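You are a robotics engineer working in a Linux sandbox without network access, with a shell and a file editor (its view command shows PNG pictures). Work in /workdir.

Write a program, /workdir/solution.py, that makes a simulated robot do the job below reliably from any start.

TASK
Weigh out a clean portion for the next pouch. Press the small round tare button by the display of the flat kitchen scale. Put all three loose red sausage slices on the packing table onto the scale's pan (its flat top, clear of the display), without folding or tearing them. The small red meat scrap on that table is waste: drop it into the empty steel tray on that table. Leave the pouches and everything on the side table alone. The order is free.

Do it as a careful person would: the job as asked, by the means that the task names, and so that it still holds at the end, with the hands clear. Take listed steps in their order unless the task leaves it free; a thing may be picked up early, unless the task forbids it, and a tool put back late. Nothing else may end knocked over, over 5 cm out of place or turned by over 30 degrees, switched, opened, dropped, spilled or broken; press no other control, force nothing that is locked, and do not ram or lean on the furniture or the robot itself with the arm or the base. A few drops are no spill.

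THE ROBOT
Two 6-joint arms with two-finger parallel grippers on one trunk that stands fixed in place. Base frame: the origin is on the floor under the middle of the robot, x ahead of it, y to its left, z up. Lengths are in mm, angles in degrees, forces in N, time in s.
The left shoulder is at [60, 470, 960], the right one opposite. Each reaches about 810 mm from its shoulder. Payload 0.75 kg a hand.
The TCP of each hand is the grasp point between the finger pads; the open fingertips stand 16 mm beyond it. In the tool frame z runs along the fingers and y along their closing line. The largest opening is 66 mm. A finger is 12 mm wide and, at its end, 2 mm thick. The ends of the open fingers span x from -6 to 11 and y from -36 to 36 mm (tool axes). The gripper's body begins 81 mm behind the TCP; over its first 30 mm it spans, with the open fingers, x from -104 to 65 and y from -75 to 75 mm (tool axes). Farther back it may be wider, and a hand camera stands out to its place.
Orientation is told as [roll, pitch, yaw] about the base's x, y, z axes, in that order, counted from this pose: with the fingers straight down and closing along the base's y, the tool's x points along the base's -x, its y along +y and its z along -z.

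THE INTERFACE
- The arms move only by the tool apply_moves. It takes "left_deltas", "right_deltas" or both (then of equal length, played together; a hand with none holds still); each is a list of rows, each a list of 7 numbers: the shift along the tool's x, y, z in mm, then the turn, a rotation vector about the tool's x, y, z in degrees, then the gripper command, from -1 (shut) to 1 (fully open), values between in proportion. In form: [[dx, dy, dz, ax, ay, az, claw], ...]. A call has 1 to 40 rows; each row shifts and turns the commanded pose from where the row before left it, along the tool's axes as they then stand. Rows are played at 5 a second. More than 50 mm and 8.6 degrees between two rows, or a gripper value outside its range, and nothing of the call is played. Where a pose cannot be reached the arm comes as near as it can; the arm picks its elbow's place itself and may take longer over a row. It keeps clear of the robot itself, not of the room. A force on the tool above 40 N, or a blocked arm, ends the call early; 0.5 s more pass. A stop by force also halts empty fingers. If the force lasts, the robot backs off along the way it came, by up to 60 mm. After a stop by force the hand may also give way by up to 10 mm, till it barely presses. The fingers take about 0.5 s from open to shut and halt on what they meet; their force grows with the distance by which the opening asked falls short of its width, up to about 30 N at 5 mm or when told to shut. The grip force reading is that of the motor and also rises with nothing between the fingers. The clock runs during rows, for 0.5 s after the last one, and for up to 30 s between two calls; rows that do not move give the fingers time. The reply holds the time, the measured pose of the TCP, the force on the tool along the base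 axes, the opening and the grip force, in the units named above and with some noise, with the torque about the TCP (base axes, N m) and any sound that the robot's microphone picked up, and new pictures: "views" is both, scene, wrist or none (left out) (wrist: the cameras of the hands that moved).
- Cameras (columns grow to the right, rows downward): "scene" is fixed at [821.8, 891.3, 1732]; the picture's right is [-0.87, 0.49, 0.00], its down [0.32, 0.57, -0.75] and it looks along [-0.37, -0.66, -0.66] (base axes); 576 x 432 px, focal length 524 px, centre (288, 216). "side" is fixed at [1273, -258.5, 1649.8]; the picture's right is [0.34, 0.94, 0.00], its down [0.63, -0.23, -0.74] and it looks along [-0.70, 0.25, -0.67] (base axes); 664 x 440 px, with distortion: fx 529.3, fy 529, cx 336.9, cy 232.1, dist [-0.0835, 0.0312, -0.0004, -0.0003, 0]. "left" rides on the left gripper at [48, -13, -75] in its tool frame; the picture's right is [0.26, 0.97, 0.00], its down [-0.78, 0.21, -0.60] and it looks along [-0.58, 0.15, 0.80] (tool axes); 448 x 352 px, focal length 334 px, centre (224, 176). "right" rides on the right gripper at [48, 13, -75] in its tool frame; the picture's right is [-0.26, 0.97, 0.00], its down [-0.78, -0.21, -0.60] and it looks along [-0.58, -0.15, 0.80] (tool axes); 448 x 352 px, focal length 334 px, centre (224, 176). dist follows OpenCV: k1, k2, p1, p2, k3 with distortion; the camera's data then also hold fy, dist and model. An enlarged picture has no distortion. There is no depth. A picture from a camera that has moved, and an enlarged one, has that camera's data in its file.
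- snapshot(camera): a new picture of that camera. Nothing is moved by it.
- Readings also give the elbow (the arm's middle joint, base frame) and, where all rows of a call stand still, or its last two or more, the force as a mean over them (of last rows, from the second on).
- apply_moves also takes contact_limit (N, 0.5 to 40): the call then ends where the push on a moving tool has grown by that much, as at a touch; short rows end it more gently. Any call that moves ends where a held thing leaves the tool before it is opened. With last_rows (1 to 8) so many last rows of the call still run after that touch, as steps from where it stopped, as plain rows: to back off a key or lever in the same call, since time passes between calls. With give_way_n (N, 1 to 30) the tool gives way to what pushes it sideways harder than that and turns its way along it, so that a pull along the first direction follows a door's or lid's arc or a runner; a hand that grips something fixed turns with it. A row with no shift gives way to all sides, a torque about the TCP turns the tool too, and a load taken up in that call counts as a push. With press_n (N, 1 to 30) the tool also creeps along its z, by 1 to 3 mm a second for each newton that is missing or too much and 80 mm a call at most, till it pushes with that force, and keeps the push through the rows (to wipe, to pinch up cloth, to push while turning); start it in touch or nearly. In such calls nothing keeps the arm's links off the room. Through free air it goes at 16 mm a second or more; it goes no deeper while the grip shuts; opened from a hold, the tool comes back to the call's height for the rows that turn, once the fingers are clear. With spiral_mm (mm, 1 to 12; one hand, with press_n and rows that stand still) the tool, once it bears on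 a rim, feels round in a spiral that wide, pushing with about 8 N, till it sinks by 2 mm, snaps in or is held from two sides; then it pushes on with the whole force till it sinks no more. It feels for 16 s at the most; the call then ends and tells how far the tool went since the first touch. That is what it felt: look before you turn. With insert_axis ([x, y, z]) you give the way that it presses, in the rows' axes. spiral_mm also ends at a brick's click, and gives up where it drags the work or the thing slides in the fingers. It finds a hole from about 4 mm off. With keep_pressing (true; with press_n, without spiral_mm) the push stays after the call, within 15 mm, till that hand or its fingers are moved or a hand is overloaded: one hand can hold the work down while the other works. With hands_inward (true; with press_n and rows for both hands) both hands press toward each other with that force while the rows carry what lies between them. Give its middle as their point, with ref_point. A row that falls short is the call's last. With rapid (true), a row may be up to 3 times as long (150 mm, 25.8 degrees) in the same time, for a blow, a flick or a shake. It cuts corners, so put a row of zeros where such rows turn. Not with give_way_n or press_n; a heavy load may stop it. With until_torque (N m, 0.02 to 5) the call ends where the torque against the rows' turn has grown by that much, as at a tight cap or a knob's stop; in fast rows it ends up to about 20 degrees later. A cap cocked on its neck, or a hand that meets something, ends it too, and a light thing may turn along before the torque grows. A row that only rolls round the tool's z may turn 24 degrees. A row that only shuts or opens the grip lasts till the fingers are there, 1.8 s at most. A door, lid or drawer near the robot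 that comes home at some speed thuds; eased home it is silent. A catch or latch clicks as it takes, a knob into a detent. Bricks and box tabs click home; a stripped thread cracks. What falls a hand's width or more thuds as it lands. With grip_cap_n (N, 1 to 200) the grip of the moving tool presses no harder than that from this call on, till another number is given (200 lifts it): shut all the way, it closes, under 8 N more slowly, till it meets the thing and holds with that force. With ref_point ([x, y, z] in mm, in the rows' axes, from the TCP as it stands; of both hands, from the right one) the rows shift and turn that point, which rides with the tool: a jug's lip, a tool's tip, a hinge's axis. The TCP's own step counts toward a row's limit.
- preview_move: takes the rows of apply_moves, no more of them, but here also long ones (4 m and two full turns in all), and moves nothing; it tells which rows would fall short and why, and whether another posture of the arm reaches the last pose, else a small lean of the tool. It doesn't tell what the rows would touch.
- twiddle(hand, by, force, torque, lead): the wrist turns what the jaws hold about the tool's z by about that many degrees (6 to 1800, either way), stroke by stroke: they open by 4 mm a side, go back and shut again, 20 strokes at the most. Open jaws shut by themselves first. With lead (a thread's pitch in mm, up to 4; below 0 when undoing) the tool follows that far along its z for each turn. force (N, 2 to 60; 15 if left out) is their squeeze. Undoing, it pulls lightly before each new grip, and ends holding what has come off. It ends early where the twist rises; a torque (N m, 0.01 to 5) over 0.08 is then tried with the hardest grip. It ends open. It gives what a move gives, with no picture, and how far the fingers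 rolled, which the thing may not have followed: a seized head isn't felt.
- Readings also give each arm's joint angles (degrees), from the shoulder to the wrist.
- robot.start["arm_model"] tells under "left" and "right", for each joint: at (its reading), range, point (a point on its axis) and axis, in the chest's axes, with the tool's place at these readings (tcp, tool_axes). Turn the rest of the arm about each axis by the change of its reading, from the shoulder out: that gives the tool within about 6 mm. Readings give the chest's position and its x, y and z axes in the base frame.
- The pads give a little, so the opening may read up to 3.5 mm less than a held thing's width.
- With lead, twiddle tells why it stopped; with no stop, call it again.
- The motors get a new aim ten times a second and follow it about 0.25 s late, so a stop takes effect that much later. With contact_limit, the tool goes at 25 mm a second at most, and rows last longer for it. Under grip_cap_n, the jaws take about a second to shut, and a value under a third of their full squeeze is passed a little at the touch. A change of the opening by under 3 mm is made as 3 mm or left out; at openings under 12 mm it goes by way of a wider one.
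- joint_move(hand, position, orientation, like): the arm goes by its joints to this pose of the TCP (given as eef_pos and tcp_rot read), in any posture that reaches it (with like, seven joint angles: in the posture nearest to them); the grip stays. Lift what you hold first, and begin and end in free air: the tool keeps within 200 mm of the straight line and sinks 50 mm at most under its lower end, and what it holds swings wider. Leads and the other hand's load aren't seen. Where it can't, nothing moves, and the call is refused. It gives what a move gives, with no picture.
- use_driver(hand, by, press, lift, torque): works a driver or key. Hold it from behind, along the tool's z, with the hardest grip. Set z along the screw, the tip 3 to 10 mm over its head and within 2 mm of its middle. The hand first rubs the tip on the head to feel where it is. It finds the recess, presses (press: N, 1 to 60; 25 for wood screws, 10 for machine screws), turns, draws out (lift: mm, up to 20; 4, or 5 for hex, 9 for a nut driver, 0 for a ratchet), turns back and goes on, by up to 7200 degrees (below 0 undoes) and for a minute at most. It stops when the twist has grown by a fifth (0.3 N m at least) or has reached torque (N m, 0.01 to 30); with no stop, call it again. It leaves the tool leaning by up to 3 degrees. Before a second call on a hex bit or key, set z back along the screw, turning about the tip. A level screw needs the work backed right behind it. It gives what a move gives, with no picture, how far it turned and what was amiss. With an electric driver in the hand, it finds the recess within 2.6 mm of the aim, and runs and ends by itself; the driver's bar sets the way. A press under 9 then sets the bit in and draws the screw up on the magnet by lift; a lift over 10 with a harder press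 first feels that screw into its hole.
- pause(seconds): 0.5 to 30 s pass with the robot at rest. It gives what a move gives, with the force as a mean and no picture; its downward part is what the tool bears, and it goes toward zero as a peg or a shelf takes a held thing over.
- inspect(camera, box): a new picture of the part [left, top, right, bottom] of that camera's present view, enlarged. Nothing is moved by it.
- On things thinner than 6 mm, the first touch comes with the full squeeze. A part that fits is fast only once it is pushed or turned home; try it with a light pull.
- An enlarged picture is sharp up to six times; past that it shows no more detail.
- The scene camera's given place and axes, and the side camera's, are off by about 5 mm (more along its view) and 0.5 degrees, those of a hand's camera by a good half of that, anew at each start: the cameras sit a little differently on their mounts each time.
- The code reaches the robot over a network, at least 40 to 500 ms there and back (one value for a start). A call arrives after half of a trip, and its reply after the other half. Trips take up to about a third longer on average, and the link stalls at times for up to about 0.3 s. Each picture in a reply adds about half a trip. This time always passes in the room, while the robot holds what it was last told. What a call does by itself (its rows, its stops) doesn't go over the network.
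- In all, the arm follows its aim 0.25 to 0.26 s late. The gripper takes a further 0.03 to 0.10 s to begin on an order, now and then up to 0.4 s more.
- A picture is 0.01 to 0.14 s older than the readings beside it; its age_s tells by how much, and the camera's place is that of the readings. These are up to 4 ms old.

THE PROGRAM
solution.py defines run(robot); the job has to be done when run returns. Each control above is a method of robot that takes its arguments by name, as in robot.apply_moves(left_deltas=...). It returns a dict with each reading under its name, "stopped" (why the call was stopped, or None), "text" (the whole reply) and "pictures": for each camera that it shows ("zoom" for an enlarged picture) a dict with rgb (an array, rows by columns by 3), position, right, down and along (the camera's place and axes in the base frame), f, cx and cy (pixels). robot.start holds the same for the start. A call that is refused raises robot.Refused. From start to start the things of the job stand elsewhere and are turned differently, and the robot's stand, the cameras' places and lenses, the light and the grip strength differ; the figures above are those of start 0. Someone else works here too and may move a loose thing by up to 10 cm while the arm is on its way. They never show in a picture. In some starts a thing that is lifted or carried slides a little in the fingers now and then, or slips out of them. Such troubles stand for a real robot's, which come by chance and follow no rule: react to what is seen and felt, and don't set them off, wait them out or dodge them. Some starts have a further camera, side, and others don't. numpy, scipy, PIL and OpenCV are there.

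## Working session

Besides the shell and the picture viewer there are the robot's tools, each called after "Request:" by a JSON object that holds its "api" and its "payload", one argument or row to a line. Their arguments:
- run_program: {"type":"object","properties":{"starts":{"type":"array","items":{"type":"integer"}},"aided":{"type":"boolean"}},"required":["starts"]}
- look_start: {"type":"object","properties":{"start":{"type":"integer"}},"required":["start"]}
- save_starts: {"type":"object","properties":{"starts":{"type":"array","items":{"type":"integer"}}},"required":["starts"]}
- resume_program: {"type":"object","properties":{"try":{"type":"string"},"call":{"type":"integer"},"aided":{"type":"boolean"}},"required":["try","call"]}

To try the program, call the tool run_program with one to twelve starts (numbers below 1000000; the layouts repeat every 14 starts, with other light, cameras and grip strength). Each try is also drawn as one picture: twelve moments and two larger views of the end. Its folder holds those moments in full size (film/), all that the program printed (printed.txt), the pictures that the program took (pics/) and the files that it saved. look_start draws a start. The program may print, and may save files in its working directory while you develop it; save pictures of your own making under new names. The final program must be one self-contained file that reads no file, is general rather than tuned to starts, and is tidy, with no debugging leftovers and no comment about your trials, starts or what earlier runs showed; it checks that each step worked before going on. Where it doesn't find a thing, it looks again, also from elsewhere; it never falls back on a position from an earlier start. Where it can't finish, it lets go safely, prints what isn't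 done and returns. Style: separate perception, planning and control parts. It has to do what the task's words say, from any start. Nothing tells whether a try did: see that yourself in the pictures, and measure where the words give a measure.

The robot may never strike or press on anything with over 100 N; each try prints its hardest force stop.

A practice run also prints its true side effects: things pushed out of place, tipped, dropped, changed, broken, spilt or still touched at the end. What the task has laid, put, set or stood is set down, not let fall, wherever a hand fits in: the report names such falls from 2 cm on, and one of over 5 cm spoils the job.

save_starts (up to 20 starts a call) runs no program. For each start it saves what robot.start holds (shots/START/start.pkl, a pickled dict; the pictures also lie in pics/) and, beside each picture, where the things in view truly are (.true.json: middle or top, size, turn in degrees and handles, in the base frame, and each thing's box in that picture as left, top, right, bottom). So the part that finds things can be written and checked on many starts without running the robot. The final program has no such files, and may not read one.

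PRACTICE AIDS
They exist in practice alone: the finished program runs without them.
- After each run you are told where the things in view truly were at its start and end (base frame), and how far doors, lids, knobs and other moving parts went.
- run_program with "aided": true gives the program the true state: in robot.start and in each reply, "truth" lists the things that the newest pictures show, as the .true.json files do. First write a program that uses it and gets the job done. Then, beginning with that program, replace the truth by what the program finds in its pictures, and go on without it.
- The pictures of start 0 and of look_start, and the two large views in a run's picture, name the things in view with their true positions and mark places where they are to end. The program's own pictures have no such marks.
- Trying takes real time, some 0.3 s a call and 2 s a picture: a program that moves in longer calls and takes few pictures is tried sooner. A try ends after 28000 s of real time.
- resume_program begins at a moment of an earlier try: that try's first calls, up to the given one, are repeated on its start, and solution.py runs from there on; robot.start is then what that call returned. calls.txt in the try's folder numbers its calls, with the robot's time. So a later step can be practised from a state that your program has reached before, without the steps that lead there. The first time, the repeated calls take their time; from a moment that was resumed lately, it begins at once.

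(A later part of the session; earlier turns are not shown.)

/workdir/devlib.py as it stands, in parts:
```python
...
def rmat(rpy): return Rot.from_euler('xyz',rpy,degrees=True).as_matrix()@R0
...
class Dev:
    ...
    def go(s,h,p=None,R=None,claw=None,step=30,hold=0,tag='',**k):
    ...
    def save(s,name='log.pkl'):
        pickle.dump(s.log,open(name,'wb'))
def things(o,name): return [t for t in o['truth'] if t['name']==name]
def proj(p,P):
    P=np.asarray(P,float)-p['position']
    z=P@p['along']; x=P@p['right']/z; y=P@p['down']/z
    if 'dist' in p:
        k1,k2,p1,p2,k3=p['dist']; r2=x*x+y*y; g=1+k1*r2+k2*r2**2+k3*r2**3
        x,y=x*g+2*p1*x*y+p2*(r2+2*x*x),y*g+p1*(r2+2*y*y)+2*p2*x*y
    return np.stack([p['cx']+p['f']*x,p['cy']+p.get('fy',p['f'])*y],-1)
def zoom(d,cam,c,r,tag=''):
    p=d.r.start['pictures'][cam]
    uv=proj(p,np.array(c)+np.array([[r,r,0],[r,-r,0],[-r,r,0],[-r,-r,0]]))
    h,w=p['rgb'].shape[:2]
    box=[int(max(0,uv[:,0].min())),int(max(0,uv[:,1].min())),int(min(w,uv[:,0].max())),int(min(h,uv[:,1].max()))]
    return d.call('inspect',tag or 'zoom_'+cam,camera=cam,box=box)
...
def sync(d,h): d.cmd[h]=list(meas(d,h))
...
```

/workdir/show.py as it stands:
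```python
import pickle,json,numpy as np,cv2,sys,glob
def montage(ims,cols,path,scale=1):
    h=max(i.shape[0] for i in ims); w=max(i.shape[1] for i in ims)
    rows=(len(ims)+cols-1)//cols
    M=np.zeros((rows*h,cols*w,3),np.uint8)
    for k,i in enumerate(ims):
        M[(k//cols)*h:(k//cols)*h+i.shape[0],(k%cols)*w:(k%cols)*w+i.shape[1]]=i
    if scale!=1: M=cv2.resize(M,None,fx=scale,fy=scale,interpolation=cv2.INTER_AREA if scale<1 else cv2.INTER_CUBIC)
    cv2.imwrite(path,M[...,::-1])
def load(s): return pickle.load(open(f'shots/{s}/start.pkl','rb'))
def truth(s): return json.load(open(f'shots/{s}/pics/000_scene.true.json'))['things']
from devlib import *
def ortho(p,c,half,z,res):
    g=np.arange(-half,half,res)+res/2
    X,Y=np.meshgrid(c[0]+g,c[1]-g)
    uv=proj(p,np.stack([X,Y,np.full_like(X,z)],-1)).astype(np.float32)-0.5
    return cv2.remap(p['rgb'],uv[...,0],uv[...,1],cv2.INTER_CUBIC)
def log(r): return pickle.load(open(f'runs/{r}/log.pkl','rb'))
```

View /workdir/v/a.png

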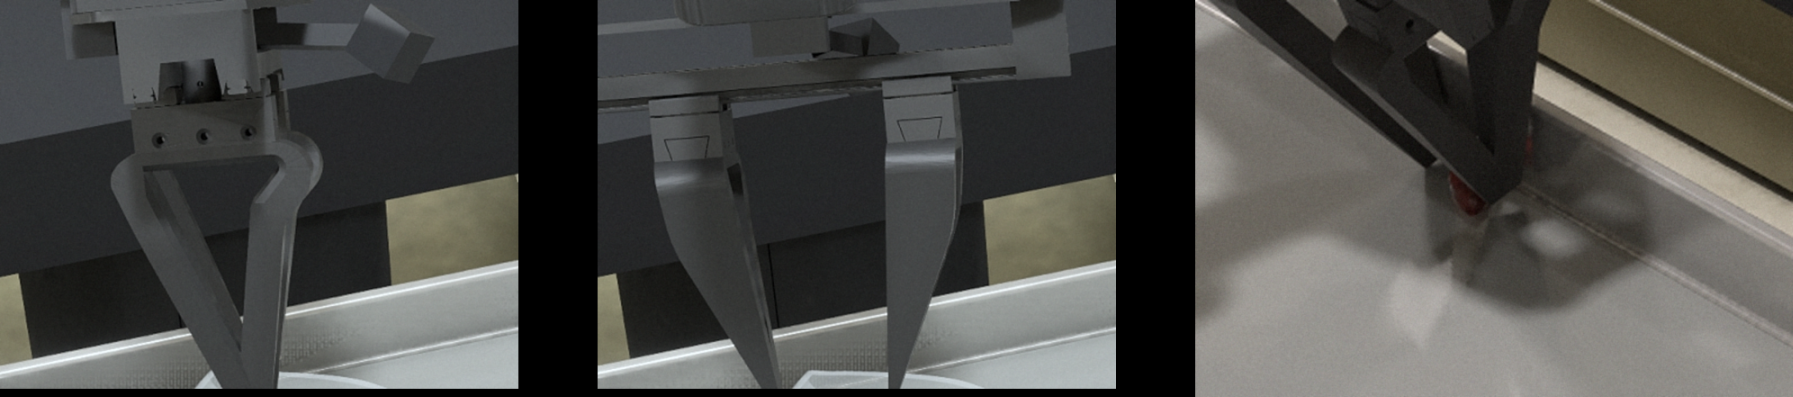

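View /workdir/v/b.png

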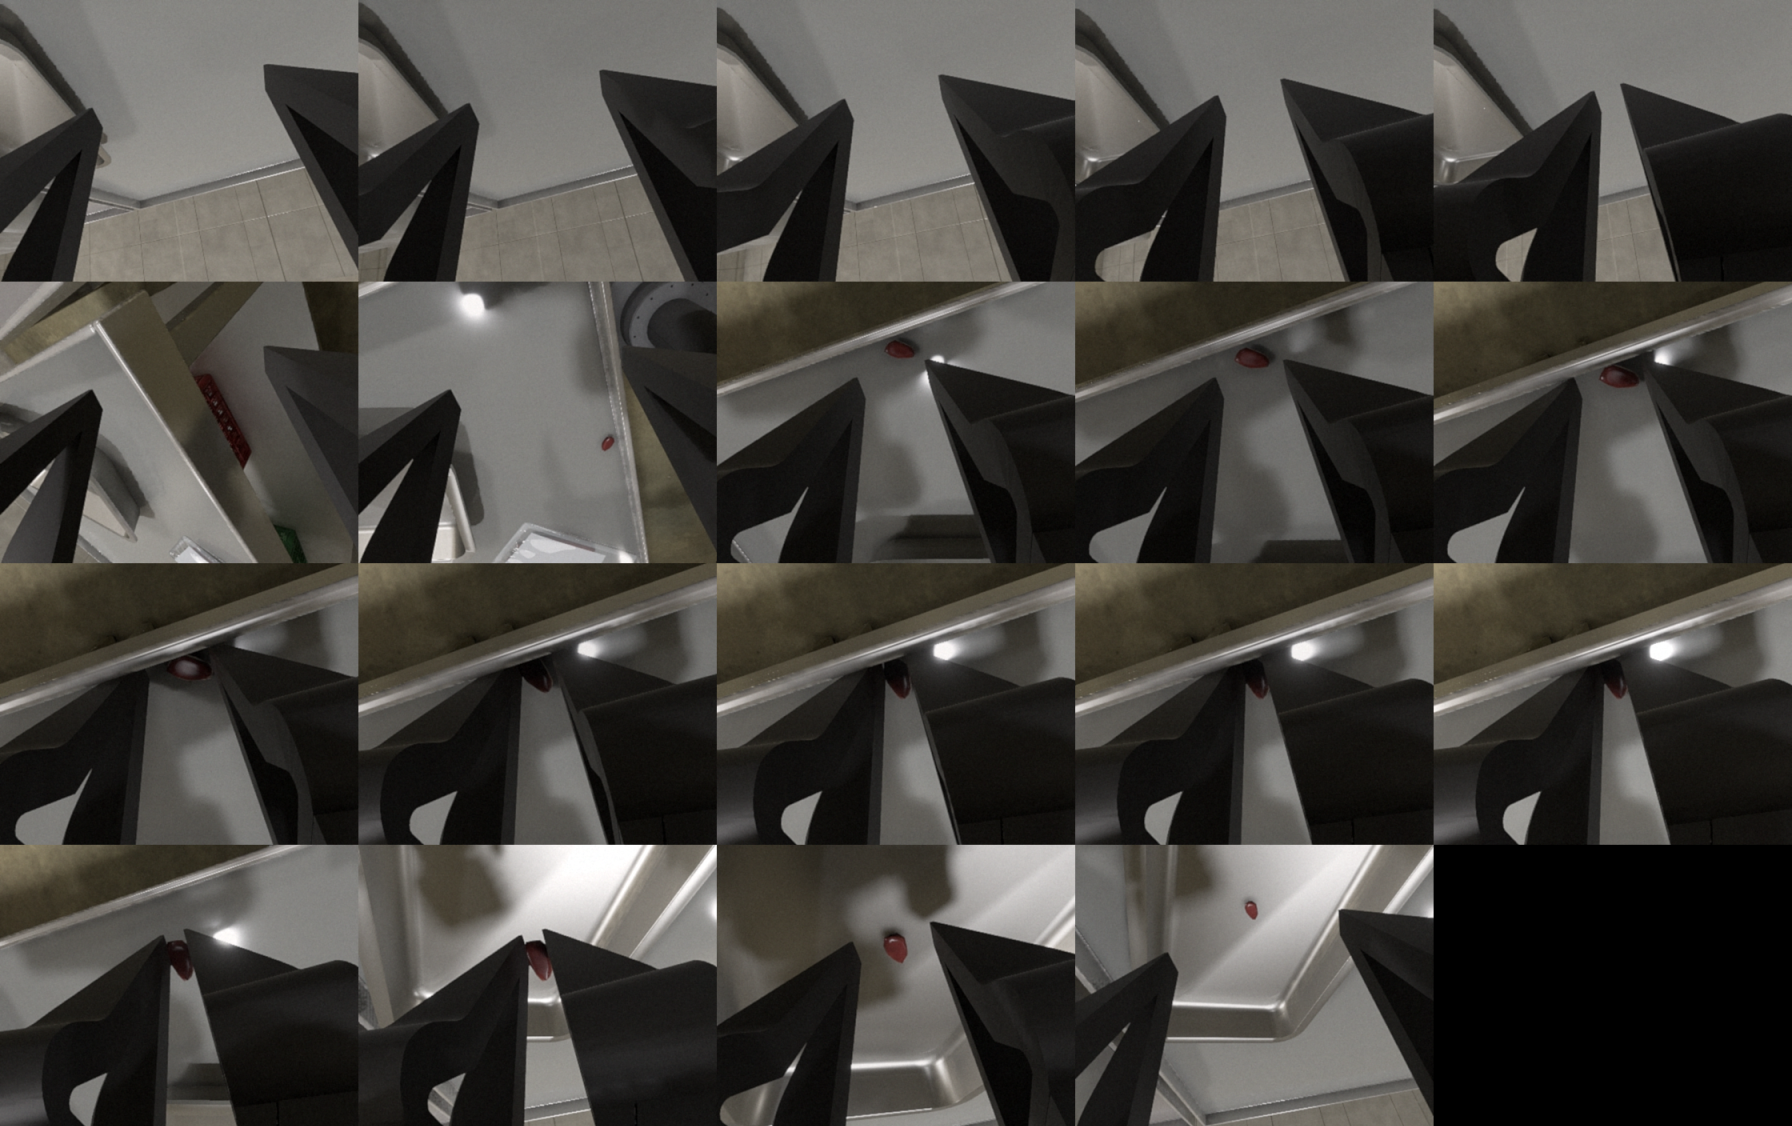

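```bash
cd /workdir && cat > /tmp/a.py <<'E'
import sys; sys.path.insert(0,'/workdir')
from show import *
L=log('009_start11')
ims=[]
for i,(t,k,o) in enumerate(L):
    if t in('yface','xface') and 'zoom' in o.get('pictures',{}):
        p=o['pictures']['zoom']; m=L[i-1][2]; P=np.array(m['right_eef_pos']); R=rmat(m['right_tcp_rot'])
        a=np.arange(-70,70,.25); z=np.arange(-90,30,.25); A,Z=np.meshgrid(a,z)
        if t=='yface':
            sgn=np.sign((p['position']-P)@R[:,1]); W=P+A[...,None]*R[:,0]+Z[...,None]*R[:,2]+R[:,1]*18*sgn
        else: W=P+A[...,None]*R[:,1]+Z[...,None]*R[:,2]
        uv=proj(p,W).astype(np.float32)-.5
        im=cv2.remap(p['rgb'],uv[...,0],uv[...,1],cv2.INTER_CUBIC); im=np.clip(im*1.6,0,255).astype(np.uint8)
        for g in range(-70,70,10): cv2.line(im,((g+70)*4,0),((g+70)*4,480),(255,0,0) if g==0 else (0,160,0),1)
        for g in range(-90,30,10): cv2.line(im,(0,(g+90)*4),(560,(g+90)*4),(255,0,0) if g==0 else (0,160,0),1)
        ims.append(im)
montage(ims,2,'v/a.png',1.3)
E
python3 /tmp/a.py
```

```text
(no output)
```

View /workdir/v/a.png

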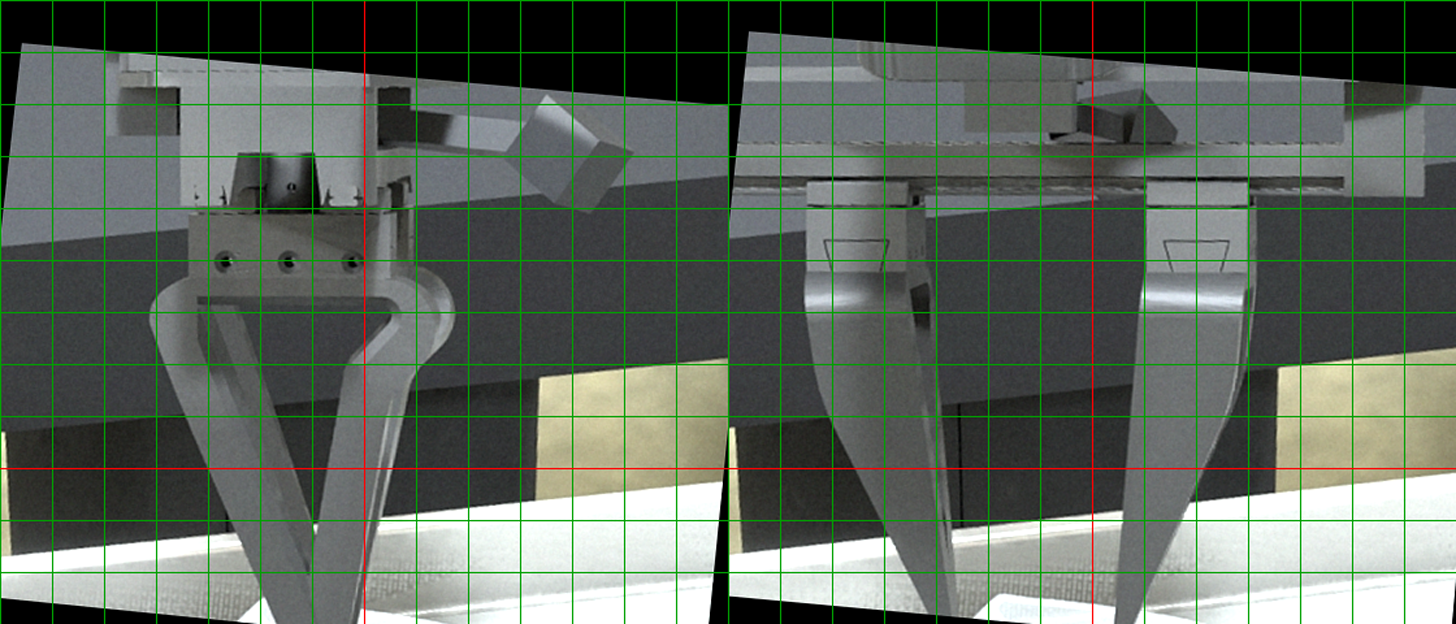

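```bash
cd /workdir && cat > /tmp/a.py <<'E'
import sys; sys.path.insert(0,'/workdir')
from show import *
ims=[]
for s in (1,4,10,23):
    st=load(s)
    for cam in('scene','side'):
        im=ortho(st['pictures'][cam],[650,-50],850,855,2)
        ims.append(im[:, 200:690])
montage(ims,4,'v/a.png',1)
for s in range(0,34,3):
    p=load(s)['pictures']; print(s,[(c,np.round(p[c]['position']).tolist(),round(p[c]['f']),p[c]['rgb'].shape[:2],'dist' in p[c]) for c in('scene','side')],[(round(p[c]['f']),'dist' in p[c]) for c in('left','right')])
m=load(0)['arm_model']; print(m['left']['range'],m['right']['range'])
E
python3 /tmp/a.py
```

```text
0 [('scene', [822.0, 891.0, 1732.0], 524, (432, 576), False), ('side', [1273.0, -258.0, 1650.0], 529, (440, 664), True)] [(334, False), (334, False)]
3 [('scene', [293.0, 800.0, 1873.0], 548, (432, 576), False), ('side', [132.0, -388.0, 1873.0], 547, (440, 664), True)] [(334, False), (334, False)]
6 [('scene', [1296.0, 300.0, 1751.0], 421, (432, 576), False), ('side', [906.0, -539.0, 1759.0], 360, (440, 664), True)] [(334, False), (334, False)]
9 [('scene', [1314.0, -40.0, 1650.0], 477, (432, 576), False), ('side', [698.0, 1084.0, 1578.0], 567, (440, 664), True)] [(334, False), (334, False)]
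12 [('scene', [283.0, 914.0, 1788.0], 565, (432, 576), False), ('side', [1133.0, -273.0, 1788.0], 455, (440, 664), True)] [(334, False), (334, False)]
15 [('scene', [804.0, -389.0, 1807.0], 370, (432, 576), False), ('side', [657.0, 965.0, 1677.0], 448, (440, 664), True)] [(334, False), (334, False)]
18 [('scene', [1092.0, -241.0, 1777.0], 473, (432, 576), False), ('side', [894.0, 826.0, 1775.0], 564, (440, 664), True)] [(334, False), (334, False)]
21 [('scene', [690.0, 953.0, 1742.0], 480, (432, 576), False), ('side', [1222.0, -40.0, 1742.0], 521, (440, 664), True)] [(334, False), (334, False)]
24 [('scene', [1105.0, 885.0, 1972.0], 568, (432, 576), False), ('side', [1000.0, -319.0, 1714.0], 398, (440, 664), True)] [(334, False), (334, False)]
27 [('scene', [1313.0, -67.0, 1678.0], 494, (432, 576), False), ('side', [390.0, 862.0, 1872.0], 526, (440, 664), True)] [(334, False), (334, False)]
30 [('scene', [508.0, -586.0, 1773.0], 379, (432, 576), False), ('side', [1265.0, 224.0, 1724.0], 453, (440, 664), True)] [(334, False), (334, False)]
33 [('scene', [74.0, -364.0, 1844.0], 505, (432, 576), False), ('side', [1011.0, -200.0, 1844.0], 463, (440, 664), True)] [(334, False), (334, False)]
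[[-175.0, 175.0], [-104.0, 70.0], [0.0, 0.0], [2.0, 178.0], [-175.0, 175.0], [-105.0, 126.0], [-175.0, 175.0]] [[-175.0, 175.0], [-104.0, 70.0], [0.0, 0.0], [2.0, 178.0], [-175.0, 175.0], [-105.0, 126.0], [-175.0, 175.0]]
```

View /workdir/v/a.png

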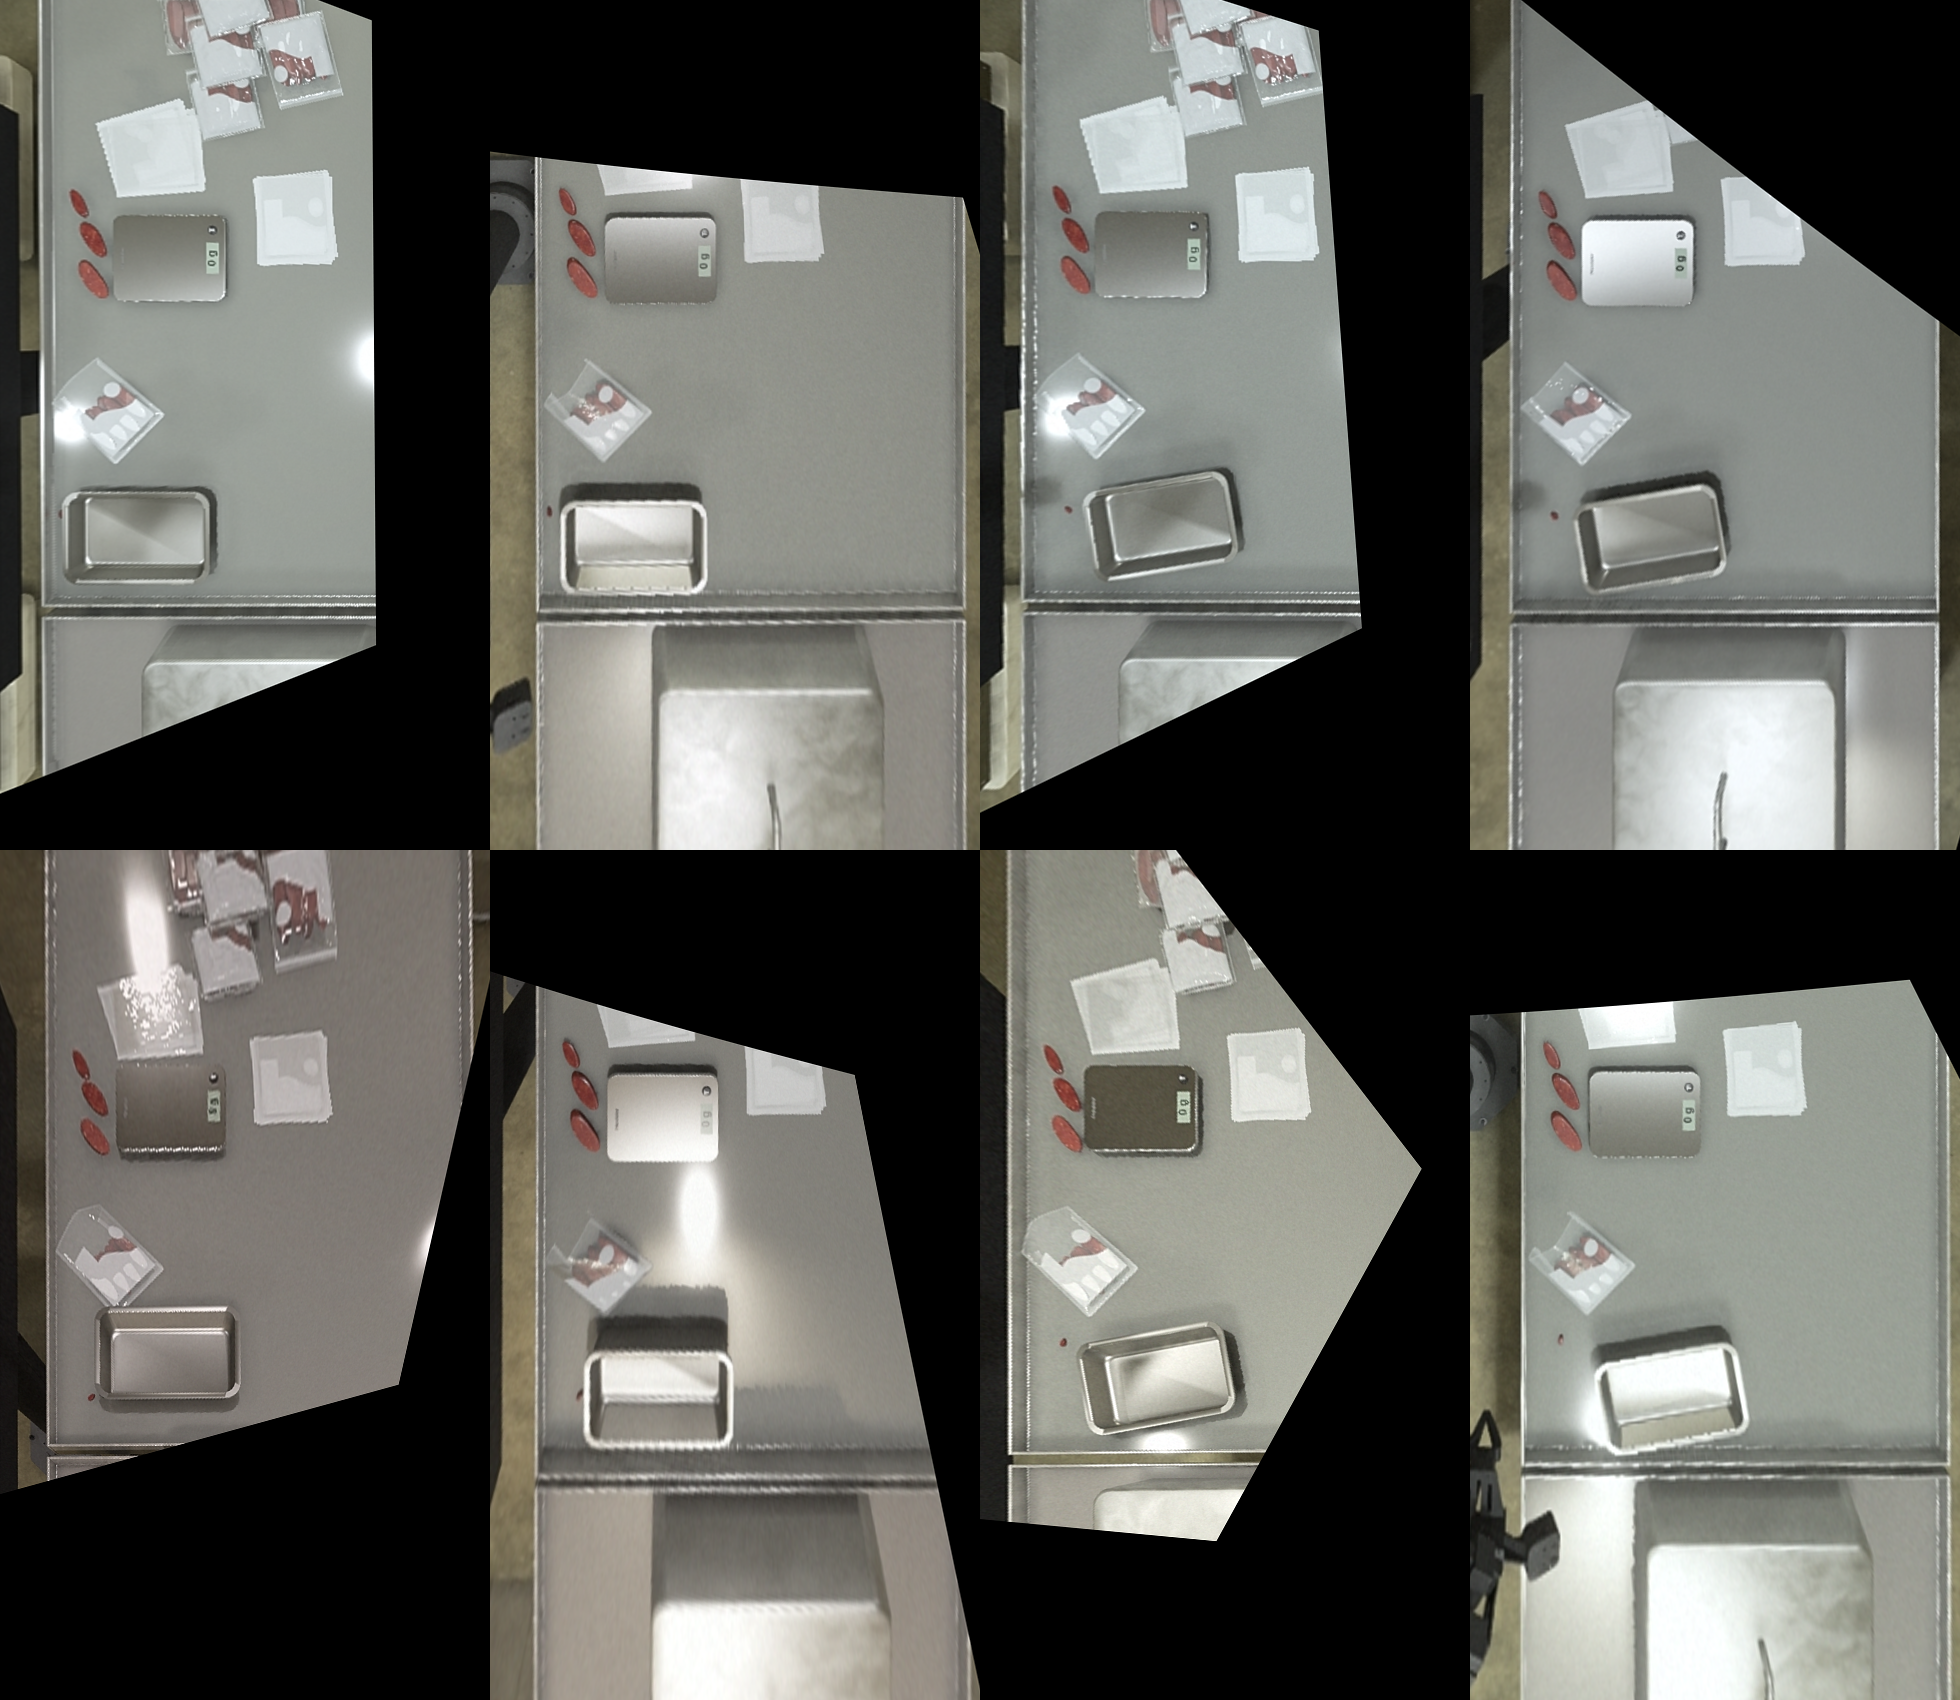

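```bash
cd /workdir && cat > exp8.py <<'E'
def look(d,h,P,height,yaw=None,ln=0,tag='look'):
    sh=np.array([60,470 if h=='left' else -470]); az=np.degrees(np.arctan2(P[1]-sh[1],P[0]-sh[0]))
    R=rmat([0,0,az if yaw is None else yaw])@Rot.from_rotvec([0,-np.radians(ln),0]).as_matrix()
    los=R@np.array([-48,13 if h=='left' else -13,91.]); tip=np.array([P[0],P[1],850.])+los*height/los[2]
    tcp=tip-R[:,2]*16
    d.go(h,tcp+[0,0,30],R,tag='to'); sync(d,h)
    d.go(h,tcp,R,views='wrist',tag=tag); sync(d,h)
def run(robot):
    d=Dev(robot); st=robot.start
    c=np.array(things(st,'kitchen scale pan')[0]['top']); c0=(c-[527,230,868])[:2]
    for cam in ('scene','side'):
        if cam in st['pictures']:
            zoom(d,cam,[500+c0[0],-270+c0[1],860],220,'zr'); zoom(d,cam,[500+c0[0],240+c0[1],860],190,'zl')
    look(d,'right',np.array([418,-68])+c0,200,tag='pouch',ln=5)
    look(d,'right',np.array([418,-120])+c0,150,tag='pouch',ln=5)
    look(d,'right',np.array([430,-250])+c0,230,tag='sweep')
    tr=things(st,'steel tray')
    if tr: look(d,'right',np.array(tr[0]['centre'][:2]),230,tag='tray',ln=5)
    look(d,'right',np.array([400,-400])+c0,230,tag='sweep')
    look(d,'left',np.array([560,600])+c0,230,tag='packs')
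    look(d,'left',np.array([400,270])+c0,230,tag='sweep')
    look(d,'left',np.array([520,230])+c0,190,yaw=0,tag='scale')
    look(d,'left',np.array([420,40])+c0,200,tag='pouch',ln=3)
    b=np.array([631,285])+c0
    look(d,'left',b,170,ln=25,tag='button'); look(d,'left',b,120,ln=25,tag='button'); look(d,'left',b,78,ln=25,tag='button')
    d.save()
E
cat devlib.py exp8.py > solution.py; python3 -c "
from devlib import *
R=rmat([0,0,0])@Rot.from_rotvec([0,-np.radians(20),0]).as_matrix(); print(R.round(2))"
```

```text
[[-0.94  0.    0.34]
 [ 0.    1.    0.  ]
 [-0.34  0.   -0.94]]
```

Request:
{"api": "run_program", "payload": {
  "starts": [1,2,5,6,7,10,12,22],
  "aided": true
}}

```text
start 1: the program ran to its end; ended at 35 s after 28 calls; force stops 0; side effects: none; picture: runs/010_start1/film.png
truly, at the start (base frame, mm): kitchen scale tare button middle [631.0, 335.0, 869.0], slid to -0.0 (shut 0.0, open 2.0); loose sausage slice middle [388.0, 240.0, 855.0]; kitchen scale pan top [527.0, 280.0, 868.0], turned 90.0 degrees; loose sausage slice middle [389.0, 320.0, 854.0]; loose sausage slice middle [360.0, 390.0, 853.0]; sausage scrap middle [322.0, -227.0, 852.0], turned -79.0 degrees; steel tray middle [491.0, -261.0, 870.0], turned 180.0 degrees; slice of the part-filled pouch middle [400.0, -61.0, 861.0]; slice of the part-filled pouch middle [407.0, -54.0, 854.0]; slice of the part-filled pouch middle [426.0, -46.0, 862.0]; part-filled pouch middle [418.0, -18.0, 861.0]; slice of the part-filled pouch middle [428.0, -28.0, 854.0]; slice of the part-filled pouch middle [445.0, -25.0, 862.0]; slice of the part-filled pouch middle [462.0, -1.0, 861.0]; sealed sausage pack middle [598.0, 758.0, 865.0], turned -173.0 degrees; sealed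 sausage pack middle [595.0, 845.0, 894.0], turned 4.0 degrees
truly, at the end (base frame, mm): kitchen scale tare button middle [631.0, 335.0, 869.0], slid to -0.0 (shut 0.0, open 2.0); loose sausage slice middle [388.0, 240.0, 855.0]; kitchen scale pan top [527.0, 280.0, 868.0], turned 90.0 degrees; loose sausage slice middle [389.0, 320.0, 854.0]; loose sausage slice middle [360.0, 390.0, 853.0]; sausage scrap middle [322.0, -227.0, 852.0], turned -79.0 degrees; steel tray middle [491.0, -261.0, 870.0], turned 180.0 degrees; kitchen scale middle [545.0, 280.0, 859.0], turned 90.0 degrees; lower pouch of the fan middle [512.0, 484.0, 851.0]; lower pouch of the fan middle [511.0, 485.0, 852.0]; lower pouch of the fan middle [508.0, 493.0, 851.0]; lower pouch of the fan middle [497.0, 499.0, 850.0]; top pouch of the fan middle [494.0, 502.0, 852.0]; spare pouch middle [786.0, 364.0, 851.0]; spare pouch middle [787.0, 362.0, 851.0]; spare pouch middle [788.0, 367.0, 850.0]
truly, parts that move: kitchen scale tare button slides from 0 (shut) to 2 (open) mm: -0 at the start, -0 to -0 on the way, -0 at the end

start 2: the program ran to its end; ended at 38 s after 28 calls; force stops 0; side effects: none; picture: runs/010_start2/film.png
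truly, at the start (base frame, mm): kitchen scale tare button middle [631.0, 335.0, 869.0], slid to -0.0 (shut 0.0, open 2.0); loose sausage slice middle [388.0, 240.0, 855.0]; kitchen scale pan top [527.0, 280.0, 868.0], turned 90.0 degrees; loose sausage slice middle [389.0, 320.0, 854.0]; loose sausage slice middle [360.0, 390.0, 853.0]; sausage scrap middle [324.0, -162.0, 852.0], turned -63.0 degrees; steel tray middle [520.0, -280.0, 870.0], turned -169.0 degrees; slice of the part-filled pouch middle [400.0, -61.0, 861.0]; slice of the part-filled pouch middle [426.0, -46.0, 862.0]; part-filled pouch middle [418.0, -18.0, 861.0]; slice of the part-filled pouch middle [428.0, -28.0, 854.0]; slice of the part-filled pouch middle [445.0, -25.0, 862.0]; slice of the part-filled pouch middle [451.0, -5.0, 854.0]; slice of the part-filled pouch middle [462.0, -1.0, 861.0]; sealed sausage pack middle [595.0, 845.0, 894.0], turned 4.0 degrees; sealed sausage pack middle [598.0, 758.0, 865.0], turned -173.0 degrees
truly, at the end (base frame, mm): kitchen scale tare button middle [631.0, 335.0, 869.0], slid to -0.0 (shut 0.0, open 2.0); loose sausage slice middle [388.0, 240.0, 855.0]; kitchen scale pan top [527.0, 280.0, 868.0], turned 90.0 degrees; loose sausage slice middle [389.0, 320.0, 854.0]; loose sausage slice middle [360.0, 390.0, 853.0]; sausage scrap middle [324.0, -162.0, 852.0], turned -63.0 degrees; steel tray middle [520.0, -280.0, 870.0], turned -169.0 degrees; kitchen scale middle [545.0, 280.0, 859.0], turned 90.0 degrees; lower pouch of the fan middle [512.0, 484.0, 851.0]; lower pouch of the fan middle [511.0, 485.0, 852.0]; lower pouch of the fan middle [508.0, 493.0, 851.0]; lower pouch of the fan middle [497.0, 499.0, 850.0]; top pouch of the fan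 middle [494.0, 502.0, 852.0]; spare pouch middle [786.0, 364.0, 851.0]; spare pouch middle [787.0, 362.0, 851.0]; spare pouch middle [788.0, 367.0, 850.0]
truly, parts that move: kitchen scale tare button slides from 0 (shut) to 2 (open) mm: -0 at the start, -0 to -0 on the way, -0 at the end

start 5: the program ran to its end; ended at 43 s after 28 calls; force stops 0; side effects: none; picture: runs/010_start5/film.png
truly, at the start (base frame, mm): kitchen scale tare button middle [631.0, 335.0, 869.0], slid to -0.0 (shut 0.0, open 2.0); loose sausage slice middle [388.0, 240.0, 855.0]; kitchen scale pan top [527.0, 280.0, 868.0], turned 90.0 degrees; loose sausage slice middle [389.0, 320.0, 854.0]; loose sausage slice middle [360.0, 390.0, 853.0]; sausage scrap middle [348.0, -263.0, 852.0], turned -160.0 degrees; steel tray middle [537.0, -242.0, 870.0], turned 15.0 degrees; slice of the part-filled pouch middle [400.0, -61.0, 861.0]; slice of the part-filled pouch middle [426.0, -46.0, 862.0]; part-filled pouch middle [418.0, -18.0, 861.0]; slice of the part-filled pouch middle [445.0, -25.0, 862.0]; slice of the part-filled pouch middle [462.0, -1.0, 861.0]; sealed sausage pack middle [598.0, 758.0, 865.0], turned -173.0 degrees; sealed sausage pack middle [595.0, 845.0, 894.0], turned 4.0 degrees; top pouch of the fan middle [494.0, 502.0, 852.0]; lower pouch of the fan middle [497.0, 499.0, 850.0]
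truly, at the end (base frame, mm): kitchen scale tare button middle [631.0, 335.0, 869.0], slid to -0.0 (shut 0.0, open 2.0); loose sausage slice middle [388.0, 240.0, 855.0]; kitchen scale pan top [527.0, 280.0, 868.0], turned 90.0 degrees; loose sausage slice middle [389.0, 320.0, 854.0]; loose sausage slice middle [360.0, 390.0, 853.0]; sausage scrap middle [348.0, -263.0, 852.0], turned -160.0 degrees; steel tray middle [537.0, -242.0, 870.0], turned 15.0 degrees; kitchen scale middle [545.0, 280.0, 859.0], turned 90.0 degrees; lower pouch of the fan middle [512.0, 484.0, 851.0]; lower pouch of the fan middle [511.0, 485.0, 852.0]; lower pouch of the fan middle [508.0, 493.0, 851.0]; lower pouch of the fan middle [497.0, 499.0, 850.0]; top pouch of the fan middle [494.0, 502.0, 852.0]; spare pouch middle [786.0, 364.0, 851.0]; spare pouch middle [787.0, 362.0, 851.0]; spare pouch middle [788.0, 367.0, 850.0]
truly, parts that move: kitchen scale tare button slides from 0 (shut) to 2 (open) mm: -0 at the start, -0 to -0 on the way, -0 at the end

start 6: the program ran to its end; ended at 34 s after 28 calls; force stops 0; side effects: none; picture: runs/010_start6/film.png
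truly, at the start (base frame, mm): kitchen scale tare button middle [631.0, 335.0, 869.0], slid to -0.0 (shut 0.0, open 2.0); loose sausage slice middle [388.0, 240.0, 855.0]; kitchen scale pan top [527.0, 280.0, 868.0], turned 90.0 degrees; loose sausage slice middle [389.0, 320.0, 854.0]; loose sausage slice middle [360.0, 390.0, 853.0]; sausage scrap middle [338.0, -146.0, 852.0], turned -163.0 degrees; steel tray middle [654.0, -248.0, 870.0], turned 104.0 degrees; slice of the part-filled pouch middle [400.0, -61.0, 861.0]; slice of the part-filled pouch middle [407.0, -54.0, 854.0]; slice of the part-filled pouch middle [426.0, -46.0, 862.0]; part-filled pouch middle [418.0, -18.0, 861.0]; slice of the part-filled pouch middle [428.0, -28.0, 854.0]; slice of the part-filled pouch middle [445.0, -25.0, 862.0]; slice of the part-filled pouch middle [451.0, -5.0, 854.0]; slice of the part-filled pouch middle [462.0, -1.0, 861.0]; sealed sausage pack middle [598.0, 758.0, 865.0], turned -173.0 degrees
truly, at the end (base frame, mm): kitchen scale tare button middle [631.0, 335.0, 869.0], slid to -0.0 (shut 0.0, open 2.0); loose sausage slice middle [388.0, 240.0, 855.0]; kitchen scale pan top [527.0, 280.0, 868.0], turned 90.0 degrees; loose sausage slice middle [389.0, 320.0, 854.0]; loose sausage slice middle [360.0, 390.0, 853.0]; steel tray middle [654.0, -248.0, 870.0], turned 104.0 degrees; kitchen scale middle [545.0, 280.0, 859.0], turned 90.0 degrees; lower pouch of the fan middle [512.0, 484.0, 851.0]; lower pouch of the fan middle [511.0, 485.0, 852.0]; lower pouch of the fan middle [508.0, 493.0, 851.0]; lower pouch of the fan middle [497.0, 499.0, 850.0]; top pouch of the fan middle [494.0, 502.0, 852.0]; spare pouch middle [786.0, 364.0, 851.0]; spare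 pouch middle [787.0, 362.0, 851.0]; spare pouch middle [788.0, 367.0, 850.0]; sealed sausage pack middle [652.0, 596.0, 865.0], turned 13.0 degrees
truly, parts that move: kitchen scale tare button slides from 0 (shut) to 2 (open) mm: -0 at the start, -0 to -0 on the way, -0 at the end

start 7: the program ran to its end; ended at 37 s after 28 calls; force stops 0; side effects: none; picture: runs/010_start7/film.png
truly, at the start (base frame, mm): kitchen scale tare button middle [631.0, 335.0, 869.0], slid to -0.0 (shut 0.0, open 2.0); loose sausage slice middle [388.0, 240.0, 855.0]; kitchen scale pan top [527.0, 280.0, 868.0], turned 90.0 degrees; loose sausage slice middle [389.0, 320.0, 854.0]; loose sausage slice middle [360.0, 390.0, 853.0]; sausage scrap middle [409.0, -196.0, 852.0], turned -134.0 degrees; steel tray middle [584.0, -239.0, 870.0], turned 169.0 degrees; slice of the part-filled pouch middle [400.0, -61.0, 861.0]; slice of the part-filled pouch middle [426.0, -46.0, 862.0]; part-filled pouch middle [418.0, -18.0, 861.0]; slice of the part-filled pouch middle [428.0, -28.0, 854.0]; slice of the part-filled pouch middle [445.0, -25.0, 862.0]; slice of the part-filled pouch middle [451.0, -5.0, 854.0]; slice of the part-filled pouch middle [462.0, -1.0, 861.0]; sealed sausage pack middle [598.0, 758.0, 865.0], turned -173.0 degrees; sealed sausage pack middle [595.0, 845.0, 894.0], turned 4.0 degrees
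truly, at the end (base frame, mm): kitchen scale tare button middle [631.0, 335.0, 869.0], slid to -0.0 (shut 0.0, open 2.0); loose sausage slice middle [388.0, 240.0, 855.0]; kitchen scale pan top [527.0, 280.0, 868.0], turned 90.0 degrees; loose sausage slice middle [389.0, 320.0, 854.0]; loose sausage slice middle [360.0, 390.0, 853.0]; sausage scrap middle [409.0, -196.0, 852.0], turned -134.0 degrees; steel tray middle [584.0, -239.0, 870.0], turned 169.0 degrees; kitchen scale middle [545.0, 280.0, 859.0], turned 90.0 degrees; lower pouch of the fan middle [512.0, 484.0, 851.0]; lower pouch of the fan middle [511.0, 485.0, 852.0]; lower pouch of the fan middle [508.0, 493.0, 851.0]; lower pouch of the fan middle [497.0, 499.0, 850.0]; top pouch of the fan middle [494.0, 502.0, 852.0]; spare pouch middle [786.0, 364.0, 851.0]; spare pouch middle [787.0, 362.0, 851.0]; spare pouch middle [788.0, 367.0, 850.0]
truly, parts that move: kitchen scale tare button slides from 0 (shut) to 2 (open) mm: -0 at the start, -0 to -0 on the way, -0 at the end

start 10: the program ran to its end; ended at 35 s after 28 calls; force stops 0; side effects: none; picture: runs/010_start10/film.png
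truly, at the start (base frame, mm): kitchen scale tare button middle [631.0, 335.0, 869.0], slid to -0.0 (shut 0.0, open 2.0); loose sausage slice middle [388.0, 240.0, 855.0]; kitchen scale pan top [527.0, 280.0, 868.0], turned 90.0 degrees; loose sausage slice middle [389.0, 320.0, 854.0]; loose sausage slice middle [360.0, 390.0, 853.0]; sausage scrap middle [379.0, -289.0, 852.0], turned -131.0 degrees; steel tray middle [540.0, -225.0, 870.0], turned 0.0 degrees; slice of the part-filled pouch middle [400.0, -61.0, 861.0]; slice of the part-filled pouch middle [407.0, -54.0, 854.0]; slice of the part-filled pouch middle [426.0, -46.0, 862.0]; part-filled pouch middle [418.0, -18.0, 861.0]; slice of the part-filled pouch middle [428.0, -28.0, 854.0]; slice of the part-filled pouch middle [445.0, -25.0, 862.0]; slice of the part-filled pouch middle [451.0, -5.0, 854.0]; slice of the part-filled pouch middle [462.0, -1.0, 861.0]; top pouch of the fan middle [494.0, 502.0, 852.0]
truly, at the end (base frame, mm): kitchen scale tare button middle [631.0, 335.0, 869.0], slid to -0.0 (shut 0.0, open 2.0); loose sausage slice middle [388.0, 240.0, 855.0]; kitchen scale pan top [527.0, 280.0, 868.0], turned 90.0 degrees; loose sausage slice middle [389.0, 320.0, 854.0]; loose sausage slice middle [360.0, 390.0, 853.0]; sausage scrap middle [379.0, -289.0, 852.0], turned -131.0 degrees; steel tray middle [540.0, -225.0, 870.0], turned 0.0 degrees; kitchen scale middle [545.0, 280.0, 859.0], turned 90.0 degrees; lower pouch of the fan middle [512.0, 484.0, 851.0]; lower pouch of the fan middle [511.0, 485.0, 852.0]; lower pouch of the fan middle [508.0, 493.0, 851.0]; lower pouch of the fan middle [497.0, 499.0, 850.0]; top pouch of the fan middle [494.0, 502.0, 852.0]; spare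 pouch middle [786.0, 364.0, 851.0]; spare pouch middle [787.0, 362.0, 851.0]; spare pouch middle [788.0, 367.0, 850.0]
truly, parts that move: kitchen scale tare button slides from 0 (shut) to 2 (open) mm: -0 at the start, -0 to -0 on the way, -0 at the end

start 12: the program ran to its end; ended at 38 s after 28 calls; force stops 0; side effects: none; picture: runs/010_start12/film.png
truly, at the start (base frame, mm): kitchen scale tare button middle [631.0, 285.0, 869.0], slid to -0.0 (shut 0.0, open 2.0); loose sausage slice middle [388.0, 190.0, 855.0]; kitchen scale pan top [527.0, 230.0, 868.0], turned 90.0 degrees; loose sausage slice middle [389.0, 270.0, 854.0]; loose sausage slice middle [360.0, 340.0, 853.0]; sausage scrap middle [343.0, -333.0, 852.0], turned -105.0 degrees; steel tray middle [608.0, -311.0, 870.0], turned 171.0 degrees; slice of the part-filled pouch middle [400.0, -111.0, 861.0]; slice of the part-filled pouch middle [407.0, -104.0, 854.0]; part-filled pouch middle [418.0, -68.0, 861.0]; slice of the part-filled pouch middle [426.0, -96.0, 862.0]; slice of the part-filled pouch middle [428.0, -78.0, 854.0]; slice of the part-filled pouch middle [445.0, -75.0, 862.0]; sealed sausage pack middle [595.0, 795.0, 894.0], turned 4.0 degrees; slice of the part-filled pouch middle [451.0, -55.0, 854.0]; slice of the part-filled pouch middle [462.0, -51.0, 861.0]
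truly, at the end (base frame, mm): kitchen scale tare button middle [631.0, 285.0, 869.0], slid to -0.0 (shut 0.0, open 2.0); loose sausage slice middle [388.0, 190.0, 855.0]; kitchen scale pan top [527.0, 230.0, 868.0], turned 90.0 degrees; loose sausage slice middle [389.0, 270.0, 854.0]; loose sausage slice middle [360.0, 340.0, 853.0]; sausage scrap middle [343.0, -333.0, 852.0], turned -105.0 degrees; steel tray middle [608.0, -311.0, 870.0], turned 171.0 degrees; kitchen scale middle [545.0, 230.0, 859.0], turned 90.0 degrees; lower pouch of the fan middle [512.0, 434.0, 851.0]; lower pouch of the fan middle [511.0, 435.0, 852.0]; lower pouch of the fan middle [508.0, 443.0, 851.0]; lower pouch of the fan middle [497.0, 449.0, 850.0]; top pouch of the fan middle [494.0, 452.0, 852.0]; spare pouch middle [786.0, 314.0, 851.0]; spare pouch middle [787.0, 312.0, 851.0]; spare pouch middle [788.0, 317.0, 850.0]
truly, parts that move: kitchen scale tare button slides from 0 (shut) to 2 (open) mm: -0 at the start, -0 to -0 on the way, -0 at the end

start 22: the program ran to its end; ended at 35 s after 28 calls; force stops 0; side effects: none; picture: runs/010_start22/film.png
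truly, at the start (base frame, mm): kitchen scale tare button middle [631.0, 335.0, 869.0], slid to -0.0 (shut 0.0, open 2.0); loose sausage slice middle [388.0, 240.0, 855.0]; kitchen scale pan top [527.0, 280.0, 868.0], turned 90.0 degrees; loose sausage slice middle [389.0, 320.0, 854.0]; loose sausage slice middle [360.0, 390.0, 853.0]; sausage scrap middle [334.0, -157.0, 852.0], turned -154.0 degrees; steel tray middle [617.0, -242.0, 870.0], turned 10.0 degrees; slice of the part-filled pouch middle [400.0, -61.0, 861.0]; slice of the part-filled pouch middle [407.0, -54.0, 854.0]; slice of the part-filled pouch middle [426.0, -46.0, 862.0]; part-filled pouch middle [418.0, -18.0, 861.0]; slice of the part-filled pouch middle [428.0, -28.0, 854.0]; slice of the part-filled pouch middle [445.0, -25.0, 862.0]; slice of the part-filled pouch middle [451.0, -5.0, 854.0]; slice of the part-filled pouch middle [462.0, -1.0, 861.0]; kitchen scale middle [545.0, 280.0, 859.0], turned 90.0 degrees
truly, at the end (base frame, mm): kitchen scale tare button middle [631.0, 335.0, 869.0], slid to -0.0 (shut 0.0, open 2.0); loose sausage slice middle [388.0, 240.0, 855.0]; kitchen scale pan top [527.0, 280.0, 868.0], turned 90.0 degrees; loose sausage slice middle [389.0, 320.0, 854.0]; loose sausage slice middle [360.0, 390.0, 853.0]; sausage scrap middle [334.0, -157.0, 852.0], turned -154.0 degrees; steel tray middle [617.0, -242.0, 870.0], turned 10.0 degrees; kitchen scale middle [545.0, 280.0, 859.0], turned 90.0 degrees; lower pouch of the fan middle [512.0, 484.0, 851.0]; lower pouch of the fan middle [511.0, 485.0, 852.0]; lower pouch of the fan middle [508.0, 493.0, 851.0]; lower pouch of the fan middle [497.0, 499.0, 850.0]; top pouch of the fan middle [494.0, 502.0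, 852.0]; spare pouch middle [786.0, 364.0, 851.0]; spare pouch middle [787.0, 362.0, 851.0]; spare pouch middle [788.0, 367.0, 850.0]
truly, parts that move: kitchen scale tare button slides from 0 (shut) to 2 (open) mm: -0 at the start, -0 to -0 on the way, -0 at the end
```

```bash
cd /workdir && cat > /tmp/a.py <<'E'
import sys; sys.path.insert(0,'/workdir')
from show import *
ims=[]
for s in (2,6,10):
    L=log(f'010_start{s}')
    ims+=[p['rgb'] for t,k,o in L[1:] for c,p in o.get('pictures',{}).items() if c!='zoom']
montage(ims,6,'v/a.png',.7)
E
python3 /tmp/a.py
```

```text
(no output)
```

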